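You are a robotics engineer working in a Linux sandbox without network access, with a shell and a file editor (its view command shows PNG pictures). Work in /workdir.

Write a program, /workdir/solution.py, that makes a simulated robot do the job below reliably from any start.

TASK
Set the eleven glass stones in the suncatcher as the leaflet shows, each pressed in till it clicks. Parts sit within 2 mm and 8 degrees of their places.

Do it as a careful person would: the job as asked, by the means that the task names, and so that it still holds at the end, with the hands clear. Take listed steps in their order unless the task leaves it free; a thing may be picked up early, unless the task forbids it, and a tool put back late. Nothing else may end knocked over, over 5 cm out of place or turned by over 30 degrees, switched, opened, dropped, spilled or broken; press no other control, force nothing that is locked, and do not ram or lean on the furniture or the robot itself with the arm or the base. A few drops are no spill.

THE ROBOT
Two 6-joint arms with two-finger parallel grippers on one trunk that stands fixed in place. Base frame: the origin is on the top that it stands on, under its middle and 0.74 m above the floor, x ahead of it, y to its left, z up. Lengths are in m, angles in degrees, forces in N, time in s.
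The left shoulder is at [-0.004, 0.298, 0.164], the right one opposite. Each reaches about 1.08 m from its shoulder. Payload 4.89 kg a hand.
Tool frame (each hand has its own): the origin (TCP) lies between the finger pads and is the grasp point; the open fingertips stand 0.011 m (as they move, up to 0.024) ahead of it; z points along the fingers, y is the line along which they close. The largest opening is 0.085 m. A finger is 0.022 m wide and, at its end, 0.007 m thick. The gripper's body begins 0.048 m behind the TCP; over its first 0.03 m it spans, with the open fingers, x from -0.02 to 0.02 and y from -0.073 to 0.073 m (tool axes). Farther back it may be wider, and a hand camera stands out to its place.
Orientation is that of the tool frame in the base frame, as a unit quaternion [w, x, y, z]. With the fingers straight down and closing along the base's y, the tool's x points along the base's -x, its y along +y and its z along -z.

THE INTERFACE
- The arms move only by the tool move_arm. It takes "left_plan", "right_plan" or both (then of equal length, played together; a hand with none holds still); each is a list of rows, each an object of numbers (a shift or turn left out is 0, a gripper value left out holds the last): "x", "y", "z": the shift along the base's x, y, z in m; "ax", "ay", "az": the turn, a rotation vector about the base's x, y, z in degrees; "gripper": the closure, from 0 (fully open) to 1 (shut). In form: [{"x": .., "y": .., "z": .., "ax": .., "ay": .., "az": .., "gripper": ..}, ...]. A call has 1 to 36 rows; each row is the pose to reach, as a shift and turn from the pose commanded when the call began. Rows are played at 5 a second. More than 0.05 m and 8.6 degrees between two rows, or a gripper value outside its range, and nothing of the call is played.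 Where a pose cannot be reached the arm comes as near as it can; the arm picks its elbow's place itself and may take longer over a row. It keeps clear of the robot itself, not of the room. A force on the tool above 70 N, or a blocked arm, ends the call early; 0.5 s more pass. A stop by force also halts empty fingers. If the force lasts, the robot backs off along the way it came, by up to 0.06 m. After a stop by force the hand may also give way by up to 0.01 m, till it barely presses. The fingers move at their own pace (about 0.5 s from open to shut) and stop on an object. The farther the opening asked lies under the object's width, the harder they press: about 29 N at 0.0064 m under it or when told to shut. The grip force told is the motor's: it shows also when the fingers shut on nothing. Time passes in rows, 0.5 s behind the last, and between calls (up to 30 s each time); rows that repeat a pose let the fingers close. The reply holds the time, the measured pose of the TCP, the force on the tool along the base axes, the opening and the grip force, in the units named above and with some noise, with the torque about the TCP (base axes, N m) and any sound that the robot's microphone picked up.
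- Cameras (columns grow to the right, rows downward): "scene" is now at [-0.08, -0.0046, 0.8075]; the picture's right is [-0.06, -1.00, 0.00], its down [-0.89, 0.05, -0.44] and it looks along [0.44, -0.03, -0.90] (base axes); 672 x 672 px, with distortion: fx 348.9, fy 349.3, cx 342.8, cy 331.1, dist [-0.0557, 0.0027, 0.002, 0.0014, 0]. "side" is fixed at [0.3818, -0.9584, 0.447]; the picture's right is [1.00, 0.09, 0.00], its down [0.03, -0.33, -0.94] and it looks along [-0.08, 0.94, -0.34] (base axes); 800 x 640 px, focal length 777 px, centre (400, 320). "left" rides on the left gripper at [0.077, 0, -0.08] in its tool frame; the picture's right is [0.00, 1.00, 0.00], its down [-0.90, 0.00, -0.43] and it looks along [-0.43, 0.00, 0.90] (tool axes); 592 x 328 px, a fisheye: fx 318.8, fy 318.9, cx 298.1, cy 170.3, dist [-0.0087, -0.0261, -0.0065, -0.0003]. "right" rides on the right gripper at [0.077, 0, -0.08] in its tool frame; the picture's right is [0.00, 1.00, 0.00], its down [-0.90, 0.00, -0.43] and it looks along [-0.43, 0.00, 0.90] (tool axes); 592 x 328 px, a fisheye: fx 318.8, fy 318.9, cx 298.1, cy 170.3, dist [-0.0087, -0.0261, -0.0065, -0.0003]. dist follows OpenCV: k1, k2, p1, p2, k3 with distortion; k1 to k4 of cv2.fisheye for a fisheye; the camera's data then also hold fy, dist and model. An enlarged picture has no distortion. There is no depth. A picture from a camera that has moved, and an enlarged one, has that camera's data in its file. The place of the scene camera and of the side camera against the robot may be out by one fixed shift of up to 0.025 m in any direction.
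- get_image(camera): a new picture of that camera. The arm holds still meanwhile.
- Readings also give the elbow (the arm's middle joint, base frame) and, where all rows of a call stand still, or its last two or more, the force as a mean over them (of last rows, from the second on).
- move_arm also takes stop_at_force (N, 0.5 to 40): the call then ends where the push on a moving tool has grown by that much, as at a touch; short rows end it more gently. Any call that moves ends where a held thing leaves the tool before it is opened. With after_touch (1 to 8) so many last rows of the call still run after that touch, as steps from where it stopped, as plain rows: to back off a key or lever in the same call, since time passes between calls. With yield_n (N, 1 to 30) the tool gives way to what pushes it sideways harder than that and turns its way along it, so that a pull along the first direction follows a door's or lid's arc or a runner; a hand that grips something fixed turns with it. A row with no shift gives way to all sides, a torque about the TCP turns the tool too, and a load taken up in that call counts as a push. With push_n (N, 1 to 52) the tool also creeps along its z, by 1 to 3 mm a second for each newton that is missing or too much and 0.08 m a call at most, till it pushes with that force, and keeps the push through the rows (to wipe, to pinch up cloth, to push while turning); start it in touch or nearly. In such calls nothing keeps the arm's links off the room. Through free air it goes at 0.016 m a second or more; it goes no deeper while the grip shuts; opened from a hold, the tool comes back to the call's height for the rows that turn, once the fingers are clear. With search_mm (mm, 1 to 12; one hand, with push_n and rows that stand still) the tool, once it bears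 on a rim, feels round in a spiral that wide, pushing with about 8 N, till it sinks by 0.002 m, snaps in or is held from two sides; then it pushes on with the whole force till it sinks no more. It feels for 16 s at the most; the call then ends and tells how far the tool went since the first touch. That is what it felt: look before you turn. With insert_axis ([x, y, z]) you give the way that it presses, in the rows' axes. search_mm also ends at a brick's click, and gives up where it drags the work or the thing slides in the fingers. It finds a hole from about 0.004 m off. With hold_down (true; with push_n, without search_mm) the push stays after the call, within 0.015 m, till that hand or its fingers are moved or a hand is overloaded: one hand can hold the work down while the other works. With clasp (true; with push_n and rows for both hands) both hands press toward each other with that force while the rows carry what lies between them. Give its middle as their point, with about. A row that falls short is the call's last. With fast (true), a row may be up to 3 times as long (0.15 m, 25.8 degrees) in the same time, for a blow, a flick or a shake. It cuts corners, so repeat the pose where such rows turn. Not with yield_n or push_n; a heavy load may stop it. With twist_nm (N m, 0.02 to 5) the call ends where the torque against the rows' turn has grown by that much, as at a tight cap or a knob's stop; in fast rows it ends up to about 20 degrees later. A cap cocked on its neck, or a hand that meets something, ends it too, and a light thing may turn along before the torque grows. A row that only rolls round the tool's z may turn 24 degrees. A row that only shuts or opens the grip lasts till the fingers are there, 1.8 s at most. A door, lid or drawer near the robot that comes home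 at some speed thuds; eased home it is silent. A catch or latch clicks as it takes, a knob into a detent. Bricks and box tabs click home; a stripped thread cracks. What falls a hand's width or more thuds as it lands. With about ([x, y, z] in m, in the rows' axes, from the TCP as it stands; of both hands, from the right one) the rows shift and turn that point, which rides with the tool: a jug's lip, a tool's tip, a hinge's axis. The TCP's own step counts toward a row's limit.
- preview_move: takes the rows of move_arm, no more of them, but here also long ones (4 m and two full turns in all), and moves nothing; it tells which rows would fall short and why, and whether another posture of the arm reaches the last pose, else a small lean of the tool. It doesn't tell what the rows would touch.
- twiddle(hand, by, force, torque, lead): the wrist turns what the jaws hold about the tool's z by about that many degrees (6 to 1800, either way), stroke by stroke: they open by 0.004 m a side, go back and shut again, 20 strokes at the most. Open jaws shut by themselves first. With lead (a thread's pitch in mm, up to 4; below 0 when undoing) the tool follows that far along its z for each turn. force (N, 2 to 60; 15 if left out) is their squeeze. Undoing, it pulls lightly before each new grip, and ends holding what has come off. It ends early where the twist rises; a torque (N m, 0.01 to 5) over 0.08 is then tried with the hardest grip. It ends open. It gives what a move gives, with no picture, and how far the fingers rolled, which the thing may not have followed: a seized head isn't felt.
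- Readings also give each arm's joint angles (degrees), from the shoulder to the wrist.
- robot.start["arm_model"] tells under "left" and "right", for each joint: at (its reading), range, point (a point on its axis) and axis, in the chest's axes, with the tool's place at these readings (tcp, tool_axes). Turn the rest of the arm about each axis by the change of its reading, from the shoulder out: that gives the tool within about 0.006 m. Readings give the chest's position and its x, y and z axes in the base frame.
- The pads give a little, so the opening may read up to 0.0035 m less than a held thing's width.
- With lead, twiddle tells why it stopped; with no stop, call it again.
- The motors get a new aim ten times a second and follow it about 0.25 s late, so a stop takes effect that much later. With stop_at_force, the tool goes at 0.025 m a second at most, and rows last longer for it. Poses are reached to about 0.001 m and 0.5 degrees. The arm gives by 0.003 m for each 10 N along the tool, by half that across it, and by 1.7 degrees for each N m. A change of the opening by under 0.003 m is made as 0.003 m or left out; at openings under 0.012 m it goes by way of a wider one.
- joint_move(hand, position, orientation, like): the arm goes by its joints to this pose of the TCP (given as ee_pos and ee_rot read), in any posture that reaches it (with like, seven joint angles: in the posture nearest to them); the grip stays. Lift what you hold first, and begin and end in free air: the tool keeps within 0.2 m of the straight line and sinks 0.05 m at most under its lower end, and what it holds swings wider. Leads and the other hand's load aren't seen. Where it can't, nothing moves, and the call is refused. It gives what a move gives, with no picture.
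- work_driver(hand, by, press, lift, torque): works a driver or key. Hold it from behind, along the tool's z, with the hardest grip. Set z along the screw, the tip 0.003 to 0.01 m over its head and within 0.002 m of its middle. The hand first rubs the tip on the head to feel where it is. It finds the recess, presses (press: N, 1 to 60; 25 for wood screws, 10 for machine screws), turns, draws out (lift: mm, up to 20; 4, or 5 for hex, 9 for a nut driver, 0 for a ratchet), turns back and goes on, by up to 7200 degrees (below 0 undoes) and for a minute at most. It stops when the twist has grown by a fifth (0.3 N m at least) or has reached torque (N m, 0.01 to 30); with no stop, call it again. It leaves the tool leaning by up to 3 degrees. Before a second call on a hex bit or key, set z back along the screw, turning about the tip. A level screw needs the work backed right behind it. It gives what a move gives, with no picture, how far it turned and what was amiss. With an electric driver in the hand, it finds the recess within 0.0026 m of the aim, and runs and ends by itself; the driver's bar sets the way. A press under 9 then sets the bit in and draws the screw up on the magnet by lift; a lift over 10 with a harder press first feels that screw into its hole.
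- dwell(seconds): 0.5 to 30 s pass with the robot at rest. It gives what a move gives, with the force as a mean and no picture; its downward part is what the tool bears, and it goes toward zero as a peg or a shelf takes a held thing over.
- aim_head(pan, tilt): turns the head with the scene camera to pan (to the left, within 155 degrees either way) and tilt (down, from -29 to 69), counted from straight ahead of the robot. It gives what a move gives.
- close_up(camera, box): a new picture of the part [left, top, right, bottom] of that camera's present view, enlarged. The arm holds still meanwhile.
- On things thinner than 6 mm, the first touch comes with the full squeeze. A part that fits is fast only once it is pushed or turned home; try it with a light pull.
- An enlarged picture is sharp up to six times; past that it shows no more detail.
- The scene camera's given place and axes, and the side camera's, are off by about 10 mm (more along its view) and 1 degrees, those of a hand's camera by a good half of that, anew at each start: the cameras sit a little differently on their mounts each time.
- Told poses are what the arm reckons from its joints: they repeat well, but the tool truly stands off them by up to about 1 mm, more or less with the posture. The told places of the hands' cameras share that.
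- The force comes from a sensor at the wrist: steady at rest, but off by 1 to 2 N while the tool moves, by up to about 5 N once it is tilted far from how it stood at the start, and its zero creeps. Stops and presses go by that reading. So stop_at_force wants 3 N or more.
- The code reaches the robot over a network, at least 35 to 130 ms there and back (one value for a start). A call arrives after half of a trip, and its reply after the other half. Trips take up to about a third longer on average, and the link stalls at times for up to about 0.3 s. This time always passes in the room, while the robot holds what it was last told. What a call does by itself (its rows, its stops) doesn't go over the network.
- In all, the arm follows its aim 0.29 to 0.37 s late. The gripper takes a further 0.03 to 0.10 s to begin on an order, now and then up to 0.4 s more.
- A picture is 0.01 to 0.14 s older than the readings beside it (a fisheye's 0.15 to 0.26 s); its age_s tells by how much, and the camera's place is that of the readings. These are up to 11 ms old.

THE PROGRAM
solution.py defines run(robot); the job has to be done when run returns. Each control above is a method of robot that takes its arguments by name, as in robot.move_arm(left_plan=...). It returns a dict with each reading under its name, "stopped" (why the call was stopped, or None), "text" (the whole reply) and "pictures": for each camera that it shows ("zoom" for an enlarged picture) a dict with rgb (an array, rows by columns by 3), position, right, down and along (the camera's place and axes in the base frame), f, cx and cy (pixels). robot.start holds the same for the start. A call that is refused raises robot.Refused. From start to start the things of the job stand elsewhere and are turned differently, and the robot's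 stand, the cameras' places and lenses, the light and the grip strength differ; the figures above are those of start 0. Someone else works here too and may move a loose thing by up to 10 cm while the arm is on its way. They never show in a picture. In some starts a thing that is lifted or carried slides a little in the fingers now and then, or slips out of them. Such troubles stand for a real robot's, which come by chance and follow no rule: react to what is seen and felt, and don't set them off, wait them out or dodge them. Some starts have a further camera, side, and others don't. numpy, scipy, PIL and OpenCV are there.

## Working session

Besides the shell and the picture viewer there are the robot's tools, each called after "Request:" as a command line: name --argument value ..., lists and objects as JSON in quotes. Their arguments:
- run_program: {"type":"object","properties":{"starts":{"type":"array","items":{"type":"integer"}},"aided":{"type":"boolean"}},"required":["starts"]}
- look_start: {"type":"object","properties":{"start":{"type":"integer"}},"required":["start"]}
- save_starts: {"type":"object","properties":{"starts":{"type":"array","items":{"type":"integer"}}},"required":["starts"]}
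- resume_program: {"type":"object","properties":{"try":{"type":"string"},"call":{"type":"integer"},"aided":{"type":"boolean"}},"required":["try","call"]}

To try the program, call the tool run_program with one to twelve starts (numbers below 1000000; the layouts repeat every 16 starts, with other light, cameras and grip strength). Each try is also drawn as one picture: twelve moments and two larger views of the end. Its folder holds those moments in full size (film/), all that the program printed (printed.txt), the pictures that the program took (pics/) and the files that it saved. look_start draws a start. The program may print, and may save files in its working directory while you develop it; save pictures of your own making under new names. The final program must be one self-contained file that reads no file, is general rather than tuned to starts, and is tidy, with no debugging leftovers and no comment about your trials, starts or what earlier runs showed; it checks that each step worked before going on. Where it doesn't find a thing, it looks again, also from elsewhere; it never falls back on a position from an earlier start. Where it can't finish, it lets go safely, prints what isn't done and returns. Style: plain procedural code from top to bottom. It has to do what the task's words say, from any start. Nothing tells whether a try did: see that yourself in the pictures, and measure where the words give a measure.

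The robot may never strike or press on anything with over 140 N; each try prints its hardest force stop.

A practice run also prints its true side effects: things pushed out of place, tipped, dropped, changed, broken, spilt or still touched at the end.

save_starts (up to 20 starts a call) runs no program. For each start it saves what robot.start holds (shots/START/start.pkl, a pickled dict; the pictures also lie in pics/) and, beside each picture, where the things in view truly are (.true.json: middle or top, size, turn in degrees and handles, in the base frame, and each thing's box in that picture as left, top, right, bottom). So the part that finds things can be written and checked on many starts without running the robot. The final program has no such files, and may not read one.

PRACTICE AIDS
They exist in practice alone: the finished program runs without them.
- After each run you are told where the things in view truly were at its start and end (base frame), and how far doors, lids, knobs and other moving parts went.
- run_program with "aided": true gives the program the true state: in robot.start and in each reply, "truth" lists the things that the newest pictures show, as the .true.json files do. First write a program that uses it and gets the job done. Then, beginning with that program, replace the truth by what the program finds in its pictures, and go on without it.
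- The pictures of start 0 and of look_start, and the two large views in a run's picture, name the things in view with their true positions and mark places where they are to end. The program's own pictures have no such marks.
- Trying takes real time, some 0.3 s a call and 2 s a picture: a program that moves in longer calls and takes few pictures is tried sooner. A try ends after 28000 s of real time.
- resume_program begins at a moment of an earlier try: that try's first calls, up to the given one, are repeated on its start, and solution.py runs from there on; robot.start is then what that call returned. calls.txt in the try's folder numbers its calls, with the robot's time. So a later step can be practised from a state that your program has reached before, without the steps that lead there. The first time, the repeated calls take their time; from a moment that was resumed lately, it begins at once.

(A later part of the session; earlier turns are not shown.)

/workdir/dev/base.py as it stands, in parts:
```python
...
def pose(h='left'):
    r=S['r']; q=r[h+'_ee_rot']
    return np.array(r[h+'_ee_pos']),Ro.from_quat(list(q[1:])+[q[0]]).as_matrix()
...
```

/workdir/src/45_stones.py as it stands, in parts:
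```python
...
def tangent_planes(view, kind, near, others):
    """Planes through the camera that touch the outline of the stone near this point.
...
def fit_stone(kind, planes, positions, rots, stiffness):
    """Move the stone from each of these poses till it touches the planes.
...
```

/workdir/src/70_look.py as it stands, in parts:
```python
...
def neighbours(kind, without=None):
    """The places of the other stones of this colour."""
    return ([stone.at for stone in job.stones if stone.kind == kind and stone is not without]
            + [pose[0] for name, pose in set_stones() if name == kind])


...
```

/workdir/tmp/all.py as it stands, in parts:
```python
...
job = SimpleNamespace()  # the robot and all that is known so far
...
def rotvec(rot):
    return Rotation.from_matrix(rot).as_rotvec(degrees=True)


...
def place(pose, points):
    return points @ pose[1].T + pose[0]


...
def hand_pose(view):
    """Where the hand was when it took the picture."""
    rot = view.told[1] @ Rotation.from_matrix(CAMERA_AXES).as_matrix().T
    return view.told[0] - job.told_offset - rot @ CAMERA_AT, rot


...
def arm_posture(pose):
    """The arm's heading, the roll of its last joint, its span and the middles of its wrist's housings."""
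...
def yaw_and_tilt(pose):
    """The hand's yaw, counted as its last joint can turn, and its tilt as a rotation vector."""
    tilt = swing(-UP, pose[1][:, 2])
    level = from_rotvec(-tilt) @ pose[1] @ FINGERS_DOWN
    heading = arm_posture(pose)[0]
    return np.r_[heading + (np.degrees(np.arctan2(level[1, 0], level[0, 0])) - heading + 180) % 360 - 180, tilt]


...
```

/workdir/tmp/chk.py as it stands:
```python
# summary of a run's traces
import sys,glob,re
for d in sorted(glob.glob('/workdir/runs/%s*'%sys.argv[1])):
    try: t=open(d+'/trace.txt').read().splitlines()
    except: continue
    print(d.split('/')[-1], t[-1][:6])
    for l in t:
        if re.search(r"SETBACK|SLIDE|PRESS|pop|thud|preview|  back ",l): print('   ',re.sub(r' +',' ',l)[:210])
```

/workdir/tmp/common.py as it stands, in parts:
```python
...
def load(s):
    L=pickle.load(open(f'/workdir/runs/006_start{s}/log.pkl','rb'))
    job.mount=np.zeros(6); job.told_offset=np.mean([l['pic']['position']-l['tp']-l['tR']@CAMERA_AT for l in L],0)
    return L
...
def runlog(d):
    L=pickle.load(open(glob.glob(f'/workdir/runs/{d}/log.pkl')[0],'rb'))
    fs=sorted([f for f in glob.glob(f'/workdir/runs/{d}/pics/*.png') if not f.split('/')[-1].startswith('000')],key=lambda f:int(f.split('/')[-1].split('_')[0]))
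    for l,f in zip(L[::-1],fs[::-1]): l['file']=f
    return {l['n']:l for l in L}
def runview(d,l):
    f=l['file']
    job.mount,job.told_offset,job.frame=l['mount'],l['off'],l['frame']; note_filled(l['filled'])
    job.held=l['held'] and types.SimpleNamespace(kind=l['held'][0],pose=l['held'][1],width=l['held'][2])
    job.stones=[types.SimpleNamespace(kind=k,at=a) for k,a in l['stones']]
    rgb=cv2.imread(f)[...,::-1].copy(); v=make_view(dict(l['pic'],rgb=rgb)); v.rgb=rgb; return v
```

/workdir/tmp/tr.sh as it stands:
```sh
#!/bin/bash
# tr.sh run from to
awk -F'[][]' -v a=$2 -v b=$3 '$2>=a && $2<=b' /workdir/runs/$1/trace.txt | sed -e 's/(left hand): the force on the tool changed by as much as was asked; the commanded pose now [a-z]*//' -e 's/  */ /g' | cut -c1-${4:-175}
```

Request:
run_program --starts '[14,19,20,17,21,22,24,25,26,28,29,31]' --aided true

```text
start 14: the program ran to its end; ended at 517 s after 358 calls; force stops 0; side effects: none; picture: runs/014_start14/film.png
truly, at the start (base frame, m): suncatcher frame middle [0.191, 0.129, 0.003], turned -158.0 degrees; large round stone middle [0.154, -0.268, 0.016], turned -54.0 degrees; oval stone middle [0.139, -0.197, 0.016], turned 12.0 degrees; oval stone middle [0.185, -0.104, 0.016], turned 68.0 degrees; oval stone middle [0.245, -0.297, 0.016], turned 82.0 degrees; oval stone middle [0.114, -0.113, 0.012], turned -53.0 degrees; oval stone middle [0.272, -0.192, 0.016], turned 59.0 degrees; small round stone middle [0.35, -0.188, 0.008], turned -53.0 degrees; small round stone middle [0.353, -0.144, 0.008], turned 18.0 degrees; small round stone middle [0.349, -0.304, 0.008], turned 6.0 degrees; small round stone middle [0.282, -0.139, 0.016], turned 59.0 degrees; small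 round stone middle [0.284, -0.276, 0.016], turned -100.0 degrees; leaflet middle [0.473, 0.118, 0.133], turned -91.0 degrees; window handle middle [0.629, -0.243, 0.587], turned to 0.0 degrees (shut 0.0, open 90.0); teal t-shirt middle [0.28, -0.437, 0.032], its own corners (two of the hem, then the upper outer ends) [[0.285, -0.516, 0.001], [0.276, -0.444, 0.001], [0.378, -0.387, 0.001], [0.203, -0.492, 0.001]], the middle of its top edge [0.302, -0.353, 0.005], 20% lying open
truly, at the end (base frame, m): suncatcher frame middle [0.191, 0.098, 0.003], turned -159.0 degrees; large round stone middle [0.188, 0.106, 0.011], turned -47.0 degrees; oval stone middle [0.199, 0.147, 0.011], turned -105.0 degrees; oval stone middle [0.231, 0.108, 0.011], turned -176.0 degrees; oval stone middle [0.204, 0.066, 0.011], turned 111.0 degrees; oval stone middle [0.152, 0.129, 0.011], turned -33.0 degrees; oval stone middle [0.155, 0.079, 0.011], turned 39.0 degrees; small round stone middle [0.244, 0.07, 0.011], turned 79.0 degrees; small round stone middle [0.172, 0.042, 0.011], turned 23.0 degrees; small round stone middle [0.122, 0.102, 0.011], turned -178.0 degrees; small round stone middle [0.239, 0.148, 0.011], turned 62.0 degrees; small round stone middle [0.164, 0.167, 0.011], turned 45.0 degrees; leaflet middle [0.473, 0.118, 0.133], turned -91.0 degrees; white bead board middle [0.219, -0.19, 0.004], turned -90.0 degrees
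truly, parts that move: window handle turns from 0 (shut) to 90 (open) degrees: 0 at the start, 0 to 0 on the way, 0 at the end
All eleven stones are set.

start 19: the program ran to its end; ended at 507 s after 347 calls; force stops 0; side effects: none; picture: runs/014_start19/film.png
truly, at the start (base frame, m): suncatcher frame middle [0.182, 0.184, 0.003], turned 26.0 degrees; large round stone middle [0.271, -0.214, 0.016], turned -93.0 degrees; oval stone middle [0.203, -0.055, 0.016], turned -3.0 degrees; oval stone middle [0.212, -0.258, 0.016], turned -83.0 degrees; oval stone middle [0.139, -0.063, 0.016], turned -57.0 degrees; oval stone middle [0.15, -0.25, 0.016], turned -114.0 degrees; oval stone middle [0.172, -0.128, 0.016], turned 72.0 degrees; small round stone middle [0.262, -0.139, 0.016], turned 92.0 degrees; small round stone middle [0.352, -0.163, 0.008], turned -176.0 degrees; small round stone middle [0.351, -0.228, 0.008], turned 57.0 degrees; small round stone middle [0.329, -0.05, 0.008], turned 101.0 degrees; small round stone middle [0.223, -0.18, 0.016], turned -87.0 degrees; leaflet middle [0.468, 0.125, 0.133], turned -91.0 degrees; window handle middle [0.629, -0.194, 0.587], turned to 0.0 degrees (shut 0.0, open 90.0); teal t-shirt middle [0.28, -0.387, 0.032], its own corners (two of the hem, then the upper outer ends) [[0.284, -0.466, 0.001], [0.276, -0.394, 0.001], [0.378, -0.338, 0.001], [0.203, -0.442, 0.001]], the middle of its top edge [0.302, -0.303, 0.005], 20% lying open
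truly, at the end (base frame, m): suncatcher frame middle [0.182, 0.183, 0.003], turned 27.0 degrees; large round stone middle [0.186, 0.175, 0.011], turned -98.0 degrees; oval stone middle [0.143, 0.169, 0.011], turned -171.0 degrees; oval stone middle [0.216, 0.205, 0.011], turned 45.0 degrees; oval stone middle [0.224, 0.155, 0.011], turned -29.0 degrees; oval stone middle [0.179, 0.133, 0.011], turned -100.0 degrees; oval stone middle [0.167, 0.214, 0.011], turned -64.0 degrees; small round stone middle [0.215, 0.116, 0.011], turned 58.0 degrees; small round stone middle [0.127, 0.206, 0.011], turned -41.0 degrees; small round stone middle [0.197, 0.24, 0.011], turned 65.0 degrees; small round stone middle [0.139, 0.129, 0.011], turned -8.0 degrees; small round stone middle [0.251, 0.185, 0.011], turned 23.0 degrees; leaflet middle [0.468, 0.125, 0.133], turned -91.0 degrees; white bead board middle [0.219, -0.14, 0.004], turned -90.0 degrees
truly, parts that move: window handle turns from 0 (shut) to 90 (open) degrees: 0 at the start, 0 to 0 on the way, 0 at the end
All eleven stones are set.

start 20: the program ran to its end; ended at 514 s after 345 calls; force stops 0; side effects: none; picture: runs/014_start20/film.png
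truly, at the start (base frame, m): suncatcher frame middle [0.181, 0.165, 0.003], turned 49.0 degrees; large round stone middle [0.088, -0.125, 0.008], turned -10.0 degrees; oval stone middle [0.328, -0.098, 0.012], turned -163.0 degrees; oval stone middle [0.221, -0.069, 0.016], turned 159.0 degrees; oval stone middle [0.173, -0.246, 0.016], turned -118.0 degrees; oval stone middle [0.219, -0.129, 0.016], turned 113.0 degrees; oval stone middle [0.199, -0.19, 0.016], turned 167.0 degrees; small round stone middle [0.223, -0.249, 0.016], turned 73.0 degrees; small round stone middle [0.351, -0.177, 0.008], turned 20.0 degrees; small round stone middle [0.284, -0.249, 0.016], turned -42.0 degrees; small round stone middle [0.345, -0.251, 0.008], turned 68.0 degrees; small round stone middle [0.174, -0.074, 0.016], turned 89.0 degrees; leaflet middle [0.479, 0.066, 0.133], turned -89.0 degrees; teal t-shirt middle [0.28, -0.387, 0.032], its own corners (two of the hem, then the upper outer ends) [[0.284, -0.466, 0.001], [0.276, -0.394, 0.001], [0.378, -0.338, 0.001], [0.203, -0.442, 0.001]], the middle of its top edge [0.302, -0.303, 0.005], 20% lying open; window handle middle [0.629, -0.194, 0.587], turned to 0.0 degrees (shut 0.0, open 90.0); white bead board middle [0.219, -0.14, 0.004], turned -90.0 degrees
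truly, at the end (base frame, m): suncatcher frame middle [0.232, 0.105, 0.003], turned 49.0 degrees; large round stone middle [0.238, 0.099, 0.011], turned -15.0 degrees; oval stone middle [0.206, 0.127, 0.011], turned 138.0 degrees; oval stone middle [0.281, 0.095, 0.011], turned -5.0 degrees; oval stone middle [0.248, 0.057, 0.011], turned -77.0 degrees; oval stone middle [0.201, 0.077, 0.011], turned 31.0 degrees; oval stone middle [0.255, 0.139, 0.011], turned -114.0 degrees; small round stone middle [0.172, 0.105, 0.011], turned -84.0 degrees; small round stone middle [0.288, 0.056, 0.011], turned -3.0 degrees; small round stone middle [0.212, 0.038, 0.011], turned -53.0 degrees; small round stone middle [0.295, 0.133, 0.011], turned 62.0 degrees; small round stone middle [0.223, 0.163, 0.011], turned -107.0 degrees; leaflet middle [0.479, 0.066, 0.133], turned -89.0 degrees; white bead board middle [0.219, -0.14, 0.004], turned -90.0 degrees
truly, parts that move: window handle turns from 0 (shut) to 90 (open) degrees: 0 at the start, 0 to 0 on the way, 0 at the end
Setback: the frame could not be slid.
All eleven stones are set.

start 17: the program ran to its end; ended at 505 s after 347 calls; force stops 0; side effects: none; picture: runs/014_start17/film.png
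truly, at the start (base frame, m): suncatcher frame middle [0.21, 0.13, 0.003], turned 63.0 degrees; large round stone middle [0.325, -0.177, 0.012], turned -99.0 degrees; oval stone middle [0.235, -0.088, 0.016], turned -85.0 degrees; oval stone middle [0.348, -0.27, 0.008], turned -76.0 degrees; oval stone middle [0.327, -0.11, 0.008], turned 88.0 degrees; oval stone middle [0.157, -0.138, 0.016], turned -118.0 degrees; oval stone middle [0.273, -0.204, 0.016], turned 128.0 degrees; small round stone middle [0.14, -0.229, 0.016], turned 161.0 degrees; small round stone middle [0.159, -0.305, 0.016], turned 35.0 degrees; small round stone middle [0.239, -0.267, 0.016], turned -13.0 degrees; small round stone middle [0.172, -0.088, 0.016], turned -128.0 degrees; small round stone middle [0.111, -0.126, 0.008], turned 119.0 degrees; leaflet middle [0.477, 0.07, 0.133], turned -90.0 degrees; teal t-shirt middle [0.28, -0.437, 0.032], its own corners (two of the hem, then the upper outer ends) [[0.285, -0.516, 0.001], [0.276, -0.444, 0.001], [0.378, -0.387, 0.001], [0.203, -0.492, 0.001]], the middle of its top edge [0.302, -0.353, 0.005], 20% lying open; window handle middle [0.629, -0.243, 0.587], turned to 0.0 degrees (shut 0.0, open 90.0)
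truly, at the end (base frame, m): suncatcher frame middle [0.208, 0.133, 0.003], turned 62.0 degrees; large round stone middle [0.215, 0.129, 0.011], turned -96.0 degrees; oval stone middle [0.185, 0.099, 0.011], turned 44.0 degrees; oval stone middle [0.177, 0.149, 0.011], turned -28.0 degrees; oval stone middle [0.258, 0.135, 0.011], turned 8.0 degrees; oval stone middle [0.234, 0.091, 0.011], turned -63.0 degrees; oval stone middle [0.223, 0.172, 0.011], turned -99.0 degrees; small round stone middle [0.15, 0.12, 0.011], turned 124.0 degrees; small round stone middle [0.204, 0.064, 0.011], turned 43.0 degrees; small round stone middle [0.263, 0.175, 0.011], turned 151.0 degrees; small round stone middle [0.186, 0.188, 0.011], turned 120.0 degrees; small round stone middle [0.274, 0.099, 0.011], turned 116.0 degrees; leaflet middle [0.477, 0.07, 0.133], turned -90.0 degrees; white bead board middle [0.219, -0.19, 0.004], turned -90.0 degrees
truly, parts that move: window handle turns from 0 (shut) to 90 (open) degrees: 0 at the start, 0 to 0 on the way, 0 at the end
All eleven stones are set.

start 21: the program ran to its end; ended at 519 s after 365 calls; force stops 0; side effects: none; picture: runs/014_start21/film.png
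truly, at the start (base frame, m): suncatcher frame middle [0.28, 0.03, 0.003], turned -61.0 degrees; large round stone middle [0.259, -0.237, 0.016], turned -161.0 degrees; oval stone middle [0.304, -0.156, 0.016], turned -11.0 degrees; oval stone middle [0.313, -0.302, 0.016], turned -69.0 degrees; oval stone middle [0.289, -0.359, 0.016], turned -133.0 degrees; oval stone middle [0.396, -0.229, 0.008], turned 78.0 degrees; oval stone middle [0.223, -0.182, 0.016], turned -163.0 degrees; small round stone middle [0.217, -0.245, 0.016], turned 89.0 degrees; small round stone middle [0.203, -0.348, 0.016], turned 106.0 degrees; small round stone middle [0.368, -0.309, 0.008], turned 95.0 degrees; small round stone middle [0.332, -0.216, 0.016], turned 10.0 degrees; small round stone middle [0.336, -0.347, 0.016], turned -4.0 degrees; leaflet middle [0.528, 0.056, 0.133], turned -90.0 degrees; white bead board middle [0.249, -0.25, 0.004], turned -86.0 degrees; teal t-shirt middle [0.33, -0.487, 0.032], its own corners (two of the hem, then the upper outer ends) [[0.335, -0.566, 0.001], [0.326, -0.494, 0.001], [0.428, -0.437, 0.001], [0.253, -0.542, 0.001]], the middle of its top edge [0.352, -0.403, 0.005], 20% lying open
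truly, at the end (base frame, m): suncatcher frame middle [0.28, 0.031, 0.003], turned -61.0 degrees; large round stone middle [0.272, 0.027, 0.011], turned -166.0 degrees; oval stone middle [0.31, 0.048, 0.011], turned 29.0 degrees; oval stone middle [0.254, -0.011, 0.011], turned -116.0 degrees; oval stone middle [0.304, -0.002, 0.011], turned 136.0 degrees; oval stone middle [0.264, 0.07, 0.011], turned -79.0 degrees; oval stone middle [0.23, 0.033, 0.011], turned -7.0 degrees; small round stone middle [0.3, 0.087, 0.011], turned -101.0 degrees; small round stone middle [0.214, -0.004, 0.011], turned 104.0 degrees; small round stone middle [0.285, -0.037, 0.011], turned 154.0 degrees; small round stone middle [0.224, 0.073, 0.011], turned -133.0 degrees; small round stone middle [0.338, 0.019, 0.011], turned 5.0 degrees; leaflet middle [0.528, 0.056, 0.133], turned -90.0 degrees; white bead board middle [0.249, -0.25, 0.004], turned -86.0 degrees
Setback: the oval stone is not where it was seen.
All eleven stones are set.

start 22: the program ran to its end; ended at 496 s after 369 calls; force stops 0; side effects: none; picture: runs/014_start22/film.png
truly, at the start (base frame, m): suncatcher frame middle [0.195, 0.091, 0.003], turned -134.0 degrees; large round stone middle [0.111, -0.167, 0.012], turned 155.0 degrees; oval stone middle [0.331, -0.136, 0.008], turned -105.0 degrees; oval stone middle [0.28, -0.109, 0.016], turned -153.0 degrees; oval stone middle [0.333, -0.185, 0.008], turned 4.0 degrees; oval stone middle [0.296, -0.233, 0.016], turned -92.0 degrees; oval stone middle [0.349, -0.234, 0.008], turned 132.0 degrees; small round stone middle [0.23, -0.173, 0.016], turned -115.0 degrees; small round stone middle [0.223, -0.132, 0.016], turned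 -65.0 degrees; small round stone middle [0.219, -0.1, 0.016], turned -1.0 degrees; small round stone middle [0.171, -0.193, 0.016], turned 49.0 degrees; small round stone middle [0.255, -0.287, 0.016], turned -86.0 degrees; leaflet middle [0.463, 0.084, 0.133], turned -90.0 degrees; window handle middle [0.629, -0.243, 0.587], turned to 0.0 degrees (shut 0.0, open 90.0); teal t-shirt middle [0.28, -0.437, 0.032], its own corners (two of the hem, then the upper outer ends) [[0.285, -0.516, 0.001], [0.276, -0.444, 0.001], [0.378, -0.387, 0.001], [0.203, -0.492, 0.001]], the middle of its top edge [0.302, -0.353, 0.005], 20% lying open
truly, at the end (base frame, m): suncatcher frame middle [0.195, 0.091, 0.003], turned -134.0 degrees; large round stone middle [0.189, 0.097, 0.011], turned 149.0 degrees; oval stone middle [0.17, 0.059, 0.011], turned -117.0 degrees; oval stone middle [0.227, 0.117, 0.011], turned -153.0 degrees; oval stone middle [0.219, 0.067, 0.011], turned -44.0 degrees; oval stone middle [0.182, 0.14, 0.011], turned 100.0 degrees; oval stone middle [0.146, 0.104, 0.011], turned -8.0 degrees; small round stone middle [0.13, 0.067, 0.011], turned -146.0 degrees; small round stone middle [0.254, 0.087, 0.011], turned 44.0 degrees; small round stone middle [0.2, 0.032, 0.011], turned 1.0 degrees; small round stone middle [0.142, 0.143, 0.011], turned -93.0 degrees; small round stone middle [0.218, 0.156, 0.011], turned 78.0 degrees; leaflet middle [0.463, 0.084, 0.133], turned -90.0 degrees; white bead board middle [0.219, -0.19, 0.004], turned -90.0 degrees
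truly, parts that move: window handle turns from 0 (shut) to 90 (open) degrees: 0 at the start, 0 to 0 on the way, 0 at the end
All eleven stones are set.

start 24: the program ran to its end; ended at 521 s after 366 calls; force stops 0; side effects: none; picture: runs/014_start24/film.png
truly, at the start (base frame, m): suncatcher frame middle [0.376, 0.082, 0.003], turned -64.0 degrees; large round stone middle [0.347, -0.156, 0.016], turned -111.0 degrees; oval stone middle [0.42, -0.104, 0.016], turned -60.0 degrees; oval stone middle [0.454, -0.221, 0.016], turned 78.0 degrees; oval stone middle [0.343, -0.245, 0.016], turned 8.0 degrees; oval stone middle [0.262, -0.204, 0.012], turned -13.0 degrees; oval stone middle [0.295, -0.148, 0.016], turned 65.0 degrees; small round stone middle [0.359, -0.098, 0.016], turned 60.0 degrees; small round stone middle [0.415, -0.205, 0.016], turned -104.0 degrees; small round stone middle [0.299, -0.289, 0.016], turned 14.0 degrees; small round stone middle [0.35, -0.205, 0.016], turned 83.0 degrees; small round stone middle [0.508, -0.285, 0.008], turned -87.0 degrees; leaflet middle [0.623, 0.039, 0.133], turned -90.0 degrees; teal t-shirt middle [0.43, -0.437, 0.032], its own corners (two of the hem, then the upper outer ends) [[0.434, -0.516, 0.001], [0.426, -0.444, 0.001], [0.528, -0.388, 0.001], [0.353, -0.492, 0.001]], the middle of its top edge [0.452, -0.353, 0.005], 20% lying open; white bead board middle [0.369, -0.19, 0.004], turned -90.0 degrees; window handle middle [0.779, -0.244, 0.587], turned to 0.0 degrees (shut 0.0, open 90.0)
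truly, at the end (base frame, m): suncatcher frame middle [0.376, 0.081, 0.003], turned -64.0 degrees; large round stone middle [0.368, 0.077, 0.011], turned -109.0 degrees; oval stone middle [0.326, 0.085, 0.011], turned 170.0 degrees; oval stone middle [0.348, 0.039, 0.011], turned 61.0 degrees; oval stone middle [0.398, 0.046, 0.011], turned -46.0 degrees; oval stone middle [0.362, 0.12, 0.011], turned 98.0 degrees; oval stone middle [0.407, 0.096, 0.011], turned -154.0 degrees; small round stone middle [0.323, 0.125, 0.011], turned -65.0 degrees; small round stone middle [0.377, 0.012, 0.011], turned -120.0 degrees; small round stone middle [0.309, 0.049, 0.011], turned -18.0 degrees; small round stone middle [0.399, 0.136, 0.011], turned -103.0 degrees; small round stone middle [0.433, 0.066, 0.011], turned -180.0 degrees; leaflet middle [0.623, 0.039, 0.133], turned -90.0 degrees; white bead board middle [0.369, -0.19, 0.004], turned -90.0 degrees
truly, parts that move: window handle turns from 0 (shut) to 90 (open) degrees: 0 at the start, 0 to 0 on the way, 0 at the end
Setback: the small stone is not where it was seen.
All eleven stones are set.

start 25: the program ran to its end; ended at 487 s after 346 calls; force stops 0; side effects: none; picture: runs/014_start25/film.png
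truly, at the start (base frame, m): suncatcher frame middle [0.267, 0.059, 0.003], turned -104.0 degrees; large round stone middle [0.273, -0.202, 0.016], turned -49.0 degrees; oval stone middle [0.357, -0.107, 0.016], turned -135.0 degrees; oval stone middle [0.354, -0.229, 0.016], turned 28.0 degrees; oval stone middle [0.373, -0.166, 0.012], turned 111.0 degrees; oval stone middle [0.264, -0.089, 0.016], turned 68.0 degrees; oval stone middle [0.169, -0.226, 0.014], turned 148.0 degrees; small round stone middle [0.237, -0.141, 0.016], turned 168.0 degrees; small round stone middle [0.295, -0.135, 0.016], turned 63.0 degrees; small round stone middle [0.157, -0.183, 0.008], turned 12.0 degrees; small round stone middle [0.379, -0.301, 0.008], turned 22.0 degrees; small round stone middle [0.22, -0.309, 0.016], turned -19.0 degrees; leaflet middle [0.511, 0.064, 0.133], turned -90.0 degrees; teal t-shirt middle [0.33, -0.437, 0.032], its own corners (two of the hem, then the upper outer ends) [[0.335, -0.516, 0.001], [0.326, -0.444, 0.001], [0.428, -0.387, 0.001], [0.253, -0.492, 0.001]], the middle of its top edge [0.352, -0.353, 0.005], 20% lying open; window handle middle [0.679, -0.243, 0.587], turned to 0.0 degrees (shut 0.0, open 90.0)
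truly, at the end (base frame, m): suncatcher frame middle [0.268, 0.058, 0.003], turned -104.0 degrees; large round stone middle [0.26, 0.06, 0.011], turned -55.0 degrees; oval stone middle [0.232, 0.093, 0.011], turned 129.0 degrees; oval stone middle [0.283, 0.096, 0.011], turned 57.0 degrees; oval stone middle [0.22, 0.044, 0.011], turned 22.0 degrees; oval stone middle [0.262, 0.017, 0.011], turned 94.0 degrees; oval stone middle [0.301, 0.049, 0.011], turned 166.0 degrees; small round stone middle [0.321, 0.084, 0.011], turned -29.0 degrees; small round stone middle [0.302, 0.009, 0.011], turned 176.0 degrees; small round stone middle [0.224, 0.004, 0.011], turned -78.0 degrees; small round stone middle [0.256, 0.126, 0.011], turned 11.0 degrees; small round stone middle [0.196, 0.076, 0.011], turned -92.0 degrees; leaflet middle [0.511, 0.064, 0.133], turned -90.0 degrees; white bead board middle [0.269, -0.19, 0.004], turned -90.0 degrees
truly, parts that move: window handle turns from 0 (shut) to 90 (open) degrees: 0 at the start, 0 to 0 on the way, 0 at the end
All eleven stones are set.

start 26: the program ran to its end; ended at 490 s after 346 calls; force stops 0; side effects: none; picture: runs/014_start26/film.png
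truly, at the start (base frame, m): suncatcher frame middle [0.28, 0.144, 0.003], turned 66.0 degrees; large round stone middle [0.259, -0.273, 0.016], turned 62.0 degrees; oval stone middle [0.442, -0.121, 0.008], turned 58.0 degrees; oval stone middle [0.345, -0.086, 0.016], turned -153.0 degrees; oval stone middle [0.474, -0.23, 0.008], turned -2.0 degrees; oval stone middle [0.352, -0.16, 0.016], turned -5.0 degrees; oval stone middle [0.257, -0.22, 0.016], turned 5.0 degrees; small round stone middle [0.441, -0.296, 0.008], turned -36.0 degrees; small round stone middle [0.202, -0.135, 0.009], turned -174.0 degrees; small round stone middle [0.403, -0.178, 0.016], turned 46.0 degrees; small round stone middle [0.351, -0.216, 0.016], turned -95.0 degrees; small round stone middle [0.288, -0.16, 0.016], turned -10.0 degrees; leaflet middle [0.579, 0.031, 0.133], turned -90.0 degrees; window handle middle [0.729, -0.244, 0.587], turned to 0.0 degrees (shut 0.0, open 90.0); teal t-shirt middle [0.38, -0.437, 0.032], its own corners (two of the hem, then the upper outer ends) [[0.384, -0.516, 0.001], [0.376, -0.444, 0.001], [0.478, -0.388, 0.001], [0.303, -0.492, 0.001]], the middle of its top edge [0.402, -0.353, 0.005], 20% lying open
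truly, at the end (base frame, m): suncatcher frame middle [0.281, 0.145, 0.003], turned 66.0 degrees; large round stone middle [0.289, 0.142, 0.011], turned 65.0 degrees; oval stone middle [0.249, 0.159, 0.011], turned -24.0 degrees; oval stone middle [0.293, 0.185, 0.011], turned 84.0 degrees; oval stone middle [0.26, 0.11, 0.011], turned -135.0 degrees; oval stone middle [0.31, 0.105, 0.011], turned -60.0 degrees; oval stone middle [0.331, 0.151, 0.011], turned 12.0 degrees; small round stone middle [0.349, 0.115, 0.011], turned -68.0 degrees; small round stone middle [0.224, 0.128, 0.011], turned 40.0 degrees; small round stone middle [0.282, 0.076, 0.011], turned 24.0 degrees; small round stone middle [0.333, 0.191, 0.011], turned 71.0 degrees; small round stone middle [0.256, 0.199, 0.011], turned 155.0 degrees; leaflet middle [0.579, 0.031, 0.133], turned -90.0 degrees; white bead board middle [0.319, -0.19, 0.004], turned -90.0 degrees
truly, parts that move: window handle turns from 0 (shut) to 90 (open) degrees: 0 at the start, 0 to 0 on the way, 0 at the end
All eleven stones are set.

start 28: the program ran to its end; ended at 539 s after 366 calls; force stops 0; side effects: none; picture: runs/014_start28/film.png
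truly, at the start (base frame, m): suncatcher frame middle [0.193, 0.084, 0.003], turned -179.0 degrees; large round stone middle [0.268, -0.172, 0.016], turned 147.0 degrees; oval stone middle [0.23, -0.106, 0.016], turned 78.0 degrees; oval stone middle [0.281, -0.22, 0.016], turned 7.0 degrees; oval stone middle [0.232, -0.267, 0.016], turned -87.0 degrees; oval stone middle [0.157, -0.1, 0.016], turned 13.0 degrees; oval stone middle [0.345, -0.235, 0.008], turned 69.0 degrees; small round stone middle [0.327, -0.123, 0.008], turned 34.0 degrees; small round stone middle [0.143, -0.202, 0.016], turned -77.0 degrees; small round stone middle [0.313, -0.303, 0.016], turned -87.0 degrees; small round stone middle [0.166, -0.31, 0.016], turned 13.0 degrees; small round stone middle [0.359, -0.159, 0.008], turned 87.0 degrees; leaflet middle [0.477, 0.054, 0.133], turned -92.0 degrees; teal t-shirt middle [0.28, -0.437, 0.032], its own corners (two of the hem, then the upper outer ends) [[0.285, -0.516, 0.001], [0.276, -0.444, 0.001], [0.378, -0.387, 0.001], [0.203, -0.492, 0.001]], the middle of its top edge [0.302, -0.353, 0.005], 20% lying open; white bead board middle [0.219, -0.19, 0.004], turned -90.0 degrees; window handle middle [0.629, -0.243, 0.587], turned to 0.0 degrees (shut 0.0, open 90.0)
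truly, at the end (base frame, m): suncatcher frame middle [0.19, 0.083, 0.003], turned -179.0 degrees; large round stone middle [0.19, 0.091, 0.011], turned 153.0 degrees; oval stone middle [0.149, 0.077, 0.011], turned -161.0 degrees; oval stone middle [0.214, 0.126, 0.011], turned 55.0 degrees; oval stone middle [0.191, 0.048, 0.011], turned -87.0 degrees; oval stone middle [0.231, 0.079, 0.011], turned 163.0 degrees; oval stone middle [0.164, 0.125, 0.011], turned 127.0 degrees; small round stone middle [0.23, 0.039, 0.011], turned 120.0 degrees; small round stone middle [0.188, 0.157, 0.011], turned -165.0 degrees; small round stone middle [0.127, 0.11, 0.011], turned -166.0 degrees; small round stone middle [0.152, 0.037, 0.011], turned 10.0 degrees; small round stone middle [0.252, 0.113, 0.011], turned 49.0 degrees; leaflet middle [0.486, 0.052, 0.133], turned -91.0 degrees; white bead board middle [0.219, -0.19, 0.004], turned -90.0 degrees
truly, parts that move: window handle turns from 0 (shut) to 90 (open) degrees: 0 at the start, 0 to 0 on the way, 0 at the end
Setback: the oval stone is not where it was seen.
All eleven stones are set.

start 29: the program ran to its end; ended at 638 s after 451 calls; force stops 0; side effects: none; picture: runs/014_start29/film.png
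truly, at the start (base frame, m): suncatcher frame middle [0.286, 0.179, 0.003], turned 8.0 degrees; large round stone middle [0.283, -0.125, 0.016], turned 177.0 degrees; oval stone middle [0.404, -0.16, 0.008], turned 79.0 degrees; oval stone middle [0.307, -0.181, 0.016], turned 50.0 degrees; oval stone middle [0.273, -0.254, 0.016], turned 118.0 degrees; oval stone middle [0.352, -0.04, 0.016], turned -13.0 degrees; oval stone middle [0.223, -0.189, 0.016], turned -177.0 degrees; small round stone middle [0.251, -0.06, 0.016], turned -142.0 degrees; small round stone middle [0.358, -0.152, 0.016], turned 96.0 degrees; small round stone middle [0.393, -0.085, 0.008], turned -119.0 degrees; small round stone middle [0.215, -0.246, 0.016], turned 16.0 degrees; small round stone middle [0.157, -0.041, 0.008], turned -95.0 degrees; leaflet middle [0.519, 0.115, 0.133], turned -90.0 degrees; teal t-shirt middle [0.33, -0.387, 0.032], its own corners (two of the hem, then the upper outer ends) [[0.334, -0.466, 0.001], [0.326, -0.394, 0.001], [0.428, -0.338, 0.001], [0.253, -0.442, 0.001]], the middle of its top edge [0.352, -0.303, 0.005], 20% lying open; white bead board middle [0.269, -0.14, 0.004], turned -90.0 degrees
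truly, at the end (base frame, m): suncatcher frame middle [0.286, 0.177, 0.003], turned 7.0 degrees; large round stone middle [0.287, 0.169, 0.011], turned 176.0 degrees; oval stone middle [0.244, 0.177, 0.011], turned -10.0 degrees; oval stone middle [0.281, 0.212, 0.011], turned -79.0 degrees; oval stone middle [0.266, 0.131, 0.011], turned 62.0 degrees; oval stone middle [0.325, 0.188, 0.011], turned 25.0 degrees; oval stone middle [0.316, 0.138, 0.011], turned 135.0 degrees; small round stone middle [0.227, 0.141, 0.011], turned 64.0 degrees; small round stone middle [0.318, 0.227, 0.011], turned -91.0 degrees; small round stone middle [0.241, 0.217, 0.011], turned -9.0 degrees; small round stone middle [0.295, 0.104, 0.011], turned 2.0 degrees; small round stone middle [0.351, 0.157, 0.011], turned -91.0 degrees; leaflet middle [0.519, 0.115, 0.133], turned -90.0 degrees; white bead board middle [0.269, -0.14, 0.004], turned -90.0 degrees
Setback: no free way for the hand.
Setback: no free way for the hand.
Setback: the stone slipped out of the fingers.
All eleven stones are set.

start 31: the program ran to its end; ended at 565 s after 388 calls; force stops 0; side effects: none; picture: runs/014_start31/film.png
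truly, at the start (base frame, m): suncatcher frame middle [0.376, 0.164, 0.003], turned -154.0 degrees; large round stone middle [0.357, -0.099, 0.016], turned -173.0 degrees; oval stone middle [0.256, -0.14, 0.008], turned -169.0 degrees; oval stone middle [0.256, -0.059, 0.008], turned -106.0 degrees; oval stone middle [0.342, -0.169, 0.016], turned -24.0 degrees; oval stone middle [0.432, -0.1, 0.016], turned -107.0 degrees; oval stone middle [0.285, -0.236, 0.016], turned 70.0 degrees; small round stone middle [0.477, -0.156, 0.008], turned -77.0 degrees; small round stone middle [0.414, -0.16, 0.016], turned -84.0 degrees; small round stone middle [0.38, -0.248, 0.016], turned 34.0 degrees; small round stone middle [0.478, -0.256, 0.008], turned 55.0 degrees; small round stone middle [0.325, -0.057, 0.016], turned 55.0 degrees; leaflet middle [0.626, 0.128, 0.133], turned -89.0 degrees; teal t-shirt middle [0.43, -0.387, 0.032], its own corners (two of the hem, then the upper outer ends) [[0.435, -0.466, 0.001], [0.426, -0.394, 0.001], [0.528, -0.337, 0.001], [0.353, -0.442, 0.001]], the middle of its top edge [0.452, -0.303, 0.005], 20% lying open; window handle middle [0.779, -0.193, 0.587], turned to 0.0 degrees (shut 0.0, open 90.0)
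truly, at the end (base frame, m): suncatcher frame middle [0.406, 0.221, 0.003], turned -157.0 degrees; large round stone middle [0.402, 0.229, 0.011], turned -172.0 degrees; oval stone middle [0.365, 0.251, 0.011], turned -31.0 degrees; oval stone middle [0.445, 0.233, 0.011], turned -174.0 degrees; oval stone middle [0.37, 0.2, 0.011], turned -138.0 degrees; oval stone middle [0.419, 0.189, 0.011], turned -66.0 degrees; oval stone middle [0.412, 0.271, 0.011], turned 77.0 degrees; small round stone middle [0.388, 0.164, 0.011], turned -148.0 degrees; small round stone middle [0.337, 0.223, 0.011], turned 132.0 degrees; small round stone middle [0.376, 0.289, 0.011], turned 31.0 degrees; small round stone middle [0.459, 0.195, 0.011], turned -166.0 degrees; small round stone middle [0.452, 0.272, 0.011], turned -136.0 degrees; leaflet middle [0.626, 0.128, 0.133], turned -89.0 degrees; purple cloth middle [0.517, 0.584, 0.016], its own corners [[0.483, 0.696, 0.001], [0.429, 0.561, 0.013], [0.491, 0.426, 0.022], [0.628, 0.607, 0.001]], 37% lying open; white bead board middle [0.369, -0.14, 0.004], turned -90.0 degrees
truly, parts that move: window handle turns from 0 (shut) to 90 (open) degrees: 0 at the start, 0 to 0 on the way, 0 at the end
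Setback: the frame is not where it was.
All eleven stones are set.
```

```bash
cd /workdir; python3 tmp/chk.py 014; tmp/tr.sh 014_start20 30 70 200
```

```text
014_start14 [357] 
    [32] SLIDE [ -0. -30. 0.]
014_start17 [346] 
014_start19 [346] 
    [32] SLIDE [ 17.1 -46.98 0. ]
    [330] SLIDE [-17.26 46.08 -0. ]
014_start20 [344] 
    [32] SLIDE [ 8.68 -49.24 0. ]
    [38] SETBACK the frame could not be slid [('next_step', 1444), ('bring_within_reach', 1434), ('slide_frame', 1411)]
014_start21 [364] 
    [140] SETBACK the oval stone is not where it was seen [('next_step', 1445), ('fill', 1358), ('examine', 1042), ('look_at', 1015)]
014_start22 [368] 
014_start24 [365] 
    [296] SETBACK the small stone is not where it was seen [('next_step', 1445), ('fill', 1358), ('examine', 1042), ('look_at', 1015)]
014_start25 [345] 
014_start26 [345] 
014_start28 [365] 
    [166] SETBACK the oval stone is not where it was seen [('next_step', 1445), ('fill', 1358), ('examine', 1042), ('look_at', 1015)]
014_start29 [450] 
    [130] SETBACK no free way for the hand [('next_step', 1445), ('fill', 1371), ('set_held_stone', 1296), ('travel', 879)]
    [172] SETBACK no free way for the hand [('next_step', 1445), ('fill', 1371), ('set_held_stone', 1296), ('travel', 879)]
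    [175] SETBACK the stone slipped out of the fingers [('put_down', 1240), ('travel', 880), ('follow', 852), ('play', 836)]
014_start31 [387] 
    [52] SETBACK the frame is not where it was [('next_step', 1445), ('fill', 1371), ('set_held_stone', 1288)]
[32] mount [-6.83 4.43 2.27 0.28 -0.27 -0.07] frame [187.48 160.23 0.04 67.74] stones 11
[32] SLIDE [ 8.68 -49.24 0. ]
[36] settle err [-0.06 -0.04 0.15] [-0.11 0.12 0.02]
[37] stopped: stopped in row 9 [] F [0.1, 0.7, 1.4] w 0.0313 pos [234.5 156.1 30.1]
[38] SETBACK the frame could not be slid [('next_step', 1444), ('bring_within_reach', 1434), ('slide_frame', 1411)]
[54] frame moved [0.45 0.5 0.1 0.64] share 0.81
[54] frame moved [-0. 0. 0. -0.] share 0.81
[54] check frame [236.45 98.5 0.1 68.38] []
[54] survey frame [236.45 98.5 0.1 68.38] stones [('o', [221, -68]), ('o', [199, -190]), ('s', [174, -74]), ('s', [223, -248]), ('o', [219, -128]), ('s', [284, -247]), ('o', [173, -246]), ('o', [328, 
[54] FILL 0 t 82.8
[61] LOOK large [ 88.81 -125.42 7.8 ] tilt 0.0 yaw 11.5 ev 0.74 low -0.2 n 128 misfit 0.16 | true err [ 0.81 -0.42 -0.2 ] tilt 0 yaw -10.0
[63] plan [ 0. 0. 20.5] pitch 0.0 rx 0.0 tips 5.0 w 50.5 open 39 yaw,tilt [23. -0. -0. 0.]
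[67] settle err [-0.03 -0.69 0.08] [-0.02 0.11 -0.35]
[69] grasp [-0.19 0. 20.88] pitch 0.0 rx 0.0 tips 5.4 w 29.6
```

```bash
cd /workdir && tmp/tr.sh 014_start29 108 215 200 | grep -v "frame moved\|settle\|survey frame"; cd tmp; cat > t23.py <<'EOF'
from common import *
import sys
for d in sorted(glob.glob('/workdir/runs/%s*'%sys.argv[1])):
    d=d.split('/')[-1]; L=runlog(d); last={}
    for n,l in L.items():
        for t in l['truth'] or []:
            if 'stone' in t['name']: continue
            c=np.array(t['centre'])
            if t['name'] in last and np.linalg.norm(c-last[t['name']][1])>0.0015: print(d,t['name'],'calls',last[t['name']][0],n,((c-last[t['name']][1])*1000).round(1))
            last[t['name']]=(n,c)
EOF
python3 t23.py 014
```

```text
[108] stopped: stopped in row 10 ['heard: snap'] F [0.0, 0.4, 1.7] w 0.0221 pos [281.7 213.3 32.7]
[108] release at [281.51 213.28 11.36] tilt 0.1 yaw -82.9
[110] FILL 3 t 157.3
[117] LOOK oval [ 273.07 -253.84 15.32] tilt 0.0 yaw 117.9 ev 0.86 low 7.3 n 128 misfit 0.08 | true err [ 0.07 0.16 -0.68] tilt 0 yaw 118.0
[119] plan [ 0. 0. 20.99] pitch 0.0 rx 0.0 tips 5.0 w 56.4 open 31 yaw,tilt [-62. -0. 0. 0.]
[125] grasp [-0.17 0. 21.29] pitch 0.0 rx 0.0 tips 5.3 w 22.1
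[127] held [-0.38 0.15 21.15] pitch 0.0 rx -0.0 tips 5.2 w 22.1 True [(64, 0.1)] | true err [-0.02 -0.05 -0.75] tilt 0 yaw 118.0 inhand [-0.3 0.2 20.4]
[130] held [-0.39 0.18 21.07] pitch -0.6 rx 0.0 tips 5.0 w 22.1 True [(64, 0.22), (64, 0.11)] | true err [-0.24 -0.26 0.27] tilt 0 yaw -8.0 inhand [-0.2 -0.1 21.3]
[130] SETBACK no free way for the hand [('next_step', 1445), ('fill', 1371), ('set_held_stone', 1296), ('travel', 879)]
[134] stopped: stopped in row 13 [] F [0.1, 0.0, 1.5] w 0.0221 pos [ 268.7 -128.5 36.8]
[135] release at [ 268.18 -128.5 16.73] tilt 0.3 yaw 2.3
[137] put down [ 268.18 -128.5 16. ] [-180. 0. 0. -0.]
[152] check frame [287.02 170.73 0.06 25.28] [0, 1, 2]
[152] FILL 3 t 220.6
[159] LOOK oval [ 222.84 -189.05 15.49] tilt 0.0 yaw 3.5 ev 0.87 low 7.5 n 128 misfit 0.07 | true err [-0.16 -0.05 -0.51] tilt 0 yaw -177.0
[161] plan [ 0. 0. 20.99] pitch 0.0 rx 0.0 tips 5.0 w 56.4 open 31 yaw,tilt [ 3. 0. 0. -0.]
[167] grasp [ 0.03 0. 20.77] pitch 0.0 rx 0.0 tips 4.8 w 22.1
[169] held [-0.25 0.17 20.65] pitch 0.0 rx -0.0 tips 4.7 w 22.1 True [(64, 0.1)] | true err [-0.06 0.07 -0.27] tilt 0 yaw -177.0 inhand [-0.3 0.1 20.4]
[172] held [ 1.3 0.2 20.97] pitch -3.9 rx 0.0 tips 4.3 w 22.1 True [(64, 0.46), (64, 0.22)] | true err [ 1.54 -0.17 2.65] tilt 0 yaw -7.0 inhand [-0.2 0.3 23.6]
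[172] SETBACK no free way for the hand [('next_step', 1445), ('fill', 1371), ('set_held_stone', 1296), ('travel', 879)]
[175] stopped: stopped in row 5 (left hand): the held thing left the tool; the commanded pose is now the measured one [] F [0.3, 0.6, -0.3] w 0.0 pos [248.1 102. 68.8]
[175] SETBACK the stone slipped out of the fingers [('put_down', 1240), ('travel', 880), ('follow', 852), ('play', 836)]
[192] check frame [287.08 170.48 0.11 25.29] [0, 1, 2]
[192] FILL 3 t 280.3
[199] LOOK oval [ 403.69 -159.73 7.78] tilt 0.0 yaw 78.5 ev 0.85 low -0.2 n 128 misfit 0.14 | true err [-0.31 0.27 -0.22] tilt 0 yaw 79.0
[201] plan [ 0. 0. 20.99] pitch 0.0 rx 0.0 tips 5.0 w 56.4 open 31 yaw,tilt [-101. 0. -0. 0.]
[207] grasp [-0.2 0. 21.3] pitch 0.0 rx 0.0 tips 5.3 w 22.1
[209] held [-0.09 0.16 21.37] pitch -0.0 rx -0.0 tips 5.4 w 22.1 True [(64, 0.11)] | true err [-0.33 -0.36 0.25] tilt 0 yaw 79.0 inhand [ 0.3 0.4 21.6]
[212] held [-0.07 0.18 21.41] pitch -0.0 rx -0.0 tips 5.4 w 22.1 True [(64, 0.15)] | true err [-0.76 0.1 0.12] tilt 0 yaw -10.0 inhand [ 0.7 0.1 21.5]
014_start14 suncatcher frame calls 32 44 [ -1. -30.   0.]
014_start19 suncatcher frame calls 32 44 [ 17. -47.   0.]
014_start19 suncatcher frame calls 324 342 [-18.  46.   0.]
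014_start20 suncatcher frame calls 29 32 [ 49. -62.   0.]
014_start28 leaflet calls 329 339 [ 9. -2.  0.]
014_start31 suncatcher frame calls 29 32 [29. 59.  0.]
```

```bash
cd /workdir && tmp/tr.sh 014_start28 318 345 200 | grep -v "frame moved\|settle\|survey frame"; cd tmp; cat > t24.py <<'EOF'
from common import *
d='014_start28'; L=runlog(d)
for n,l in L.items():
    if 310<n<345: print(n,l['hand'][0],yaw_and_tilt(l['hand']),l['file'].split('/')[-1],[t['centre'] for t in l['truth'] if t['name']=='leaflet'])
import pickle
st=pickle.load(open('/workdir/shots/0/start.pkl','rb'))
print([(j['at'],j['range']) for j in st['arm_model']['left']['joints']] if 'joints' in st['arm_model']['left'] else st['arm_model']['left'])
d='014_start29'; L=runlog(d)
for n in (130,172,212):
    l=L[n]; v=runview(d,l); held=job.held; hand=hand_pose(v)
    print(n,arm_posture(hand)[:3])
    planes=tangent_planes(v,held.kind,place(hand,held.pose[0]),neighbours(held.kind))
    planes=np.c_[planes[:,:3]@hand[1],planes[:,3]-planes[:,:3]@hand[0]]
    for st in ([3,10,6,20,20,20],[0.05,10,1,2,0.03,0.1],[3,10,0.02,2,0.1,0.3],[1,10,0.02,2,0.03,0.1],[0.02,10,0.02,2,0.03,0.1],[10,10,0.02,20,20,20]):
        p,r,m=fit_stone(held.kind,planes,held.pose[0][None],held.pose[1][None],np.diag(st))
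        print('  ',st,p[0]*1000,rotvec(r[0]@held.pose[1].T),m)
EOF
python3 t24.py
```

```text
[319] LOOK small [ 358.59 -159.25 7.66] tilt 88.6 yaw 85.0 ev 0.80 low -0.9 n 128 misfit 0.08 | true err [-0.41 -0.25 -0.34] tilt 90 yaw 87.0
[321] plan [ 0. 0. 21.8] pitch 70.0 rx 0.0 tips -3.2 w 37.7 open 26 yaw,tilt [ -3. -1. -19. 0.]
[327] grasp [-0. -0. 21.74] pitch 70.0 rx 0.0 tips -3.2 w 16.8
[329] held [-0.47 0.08 21.51] pitch 70.0 rx -0.0 tips -2.9 w 16.8 True [(64, 0.14)] | true err [-0.36 0.17 -0.31] tilt 90 yaw 87.0 inhand [-0.9 -0.1 21.3]
[332] stopped: stopped in row 14 [] F [0.9, -0.4, 0.3] w 0.0168 pos [ 220.3 -144.7 31.8]
[333] release at [ 204.28 -144.63 18.96] tilt 19.8 yaw 34.9
[335] put down [ 204.28 -144.63 16. ] [ 0. -0. 50. 0.]
[342] LOOK small [ 207.5 -145.1 15.29] tilt 0.0 yaw -3.3 ev 0.96 low 7.3 n 128 misfit 0.16 | true err [-0.5 -0.1 -0.71] tilt 0 yaw 101.0
[344] plan [ 0. 0. 21.3] pitch 0.0 rx 0.0 tips 5.0 w 36.7 open 26 yaw,tilt [95. 0. -0. 0.]
316 [ 0.328 -0.128  0.066] [-44.922   0.088   0.212  -0.   ] 357_zoom.png [[0.477, 0.054, 0.133]]
319 [ 0.328 -0.191  0.066] [44.773 -0.131  0.318  0.   ] 360_zoom.png [[0.477, 0.054, 0.133]]
323 [ 0.342 -0.159  0.057] [ -2.554  -0.873 -18.51    0.   ] 364_zoom.png [[0.477, 0.054, 0.133]]
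329 [ 0.351 -0.158  0.063] [ -2.554  -0.87  -18.397   0.   ] 371_zoom.png [[0.477, 0.054, 0.133]]
339 [ 0.159 -0.145  0.074] [-0.115  0.115 -0.     0.   ] 381_zoom.png [[0.486, 0.052, 0.133]]
342 [ 0.204 -0.19   0.074] [89.676  0.243  0.08  -0.   ] 384_zoom.png [[0.486, 0.052, 0.133]]
{'at': [27.48, 19.59, 0.0, 68.63, 88.2, 90.0, 27.49], 'range': [[-170.0, 170.0], [-95.0, 112.0], [0.0, 0.0], [2.0, 164.0], [-66.0, 273.0], [-170.0, 170.0], [-175.0, 175.0]], 'point': [[0.06, 0.42, 0.0], [-0.0037, 0.2976, 0.0], [-0.0037, 0.2976, 0.0], [0.1832, 0.3481, 0.4004], [0.5308, 0.1673, 0.4126], [0.4722, 0.0546, 0.4126], [0.5609, 0.0085, 0.3126]], 'axis': [[0.0, 0.0, -1.0], [0.4614, 0.8872, 0.0], [0.0, 0.0, 0.0], [0.4614, 0.8872, 0.0], [-0.4614, -0.8872, 0.0], [0.8872, -0.4614, -0.0003], [0.0003, -0.0002, 1.0]], 'slides': [False, False, False, False, False, False, False], 'tcp': [0.5608, 0.0085, 0.1706], 'tool_axes': [[-1.0, -0.0002, 0.0003], [-0.0002, 1.0, 0.0002], [-0.0003, 0.0002, -1.0]]}
130 (np.float64(-26.410285676855814), np.float64(164.27444284029227), np.float64(0.2241921600052877))
   [3, 10, 6, 20, 20, 20] [-0.391  0.157 21.118] [ 0.001 -0.001 -0.019] [0.223]
   [0.05, 10, 1, 2, 0.03, 0.1] [-0.393  0.181 21.069] [ 0.001  0.571 -1.918] [0.111]
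   [3, 10, 0.02, 2, 0.1, 0.3] [-0.354  0.167 21.005] [ 0.02   0.389 -1.133] [0.145]
   [1, 10, 0.02, 2, 0.03, 0.1] [-0.31   0.184 20.927] [ 0.001  0.788 -1.903] [0.109]
   [0.02, 10, 0.02, 2, 0.03, 0.1] [-0.198  0.188 20.76 ] [-0.     1.015 -1.89 ] [0.108]
   [10, 10, 0.02, 20, 20, 20] [-0.363  0.153 21.018] [ 0.002  0.001 -0.018] [0.224]
172 (np.float64(-26.23411043151836), np.float64(164.63203968597327), np.float64(0.2208307722389221))
   [3, 10, 6, 20, 20, 20] [ 0.613  0.088 20.905] [ 0.003  0.    -0.004] [0.456]
   [0.05, 10, 1, 2, 0.03, 0.1] [ 1.304  0.2   20.968] [-0.001  3.951 -1.328] [0.219]
   [3, 10, 0.02, 2, 0.1, 0.3] [-0.196  0.172 23.419] [ 0.034  0.531 -1.321] [0.183]
   [1, 10, 0.02, 2, 0.03, 0.1] [-0.149  0.2   23.327] [ 0.01   1.183 -2.397] [0.113]
   [0.02, 10, 0.02, 2, 0.03, 0.1] [ 0.004  0.206 23.089] [ 0.007  1.493 -2.345] [0.117]
   [10, 10, 0.02, 20, 20, 20] [-0.219  0.163 23.476] [ 0.002  0.001 -0.019] [0.284]
212 (np.float64(-26.60408410448874), np.float64(163.9458917594441), np.float64(0.22312585065494994))
   [3, 10, 6, 20, 20, 20] [-0.071  0.18  21.406] [-0.002  0.01  -0.003] [0.152]
   [0.05, 10, 1, 2, 0.03, 0.1] [-0.07   0.193 21.309] [-0.011  1.231 -0.193] [0.109]
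   [3, 10, 0.02, 2, 0.1, 0.3] [-0.096  0.189 21.38 ] [-0.01   0.911 -0.128] [0.115]
   [1, 10, 0.02, 2, 0.03, 0.1] [-0.024  0.196 21.228] [-0.012  1.362 -0.182] [0.109]
   [0.02, 10, 0.02, 2, 0.03, 0.1] [ 0.082  0.2   21.067] [-0.012  1.582 -0.169] [0.109]
   [10, 10, 0.02, 20, 20, 20] [-0.109  0.18  21.533] [-0.002  0.008 -0.003] [0.145]
```

```bash
cd /workdir && cat > solution.py <<'EOF'
import numpy as np
def run(robot):
    r = robot.start
    print(r['left_ee_pos'], r['left_ee_rot'], r['left_joint angles'], r['left_elbow'])
    for c in ('scene','side'):
        try: robot.get_image(camera=c)
        except robot.Refused as e: print(e)
    robot.close_up(camera='scene', box=[250,150,480,380])
EOF
```

```text
(no output)
```

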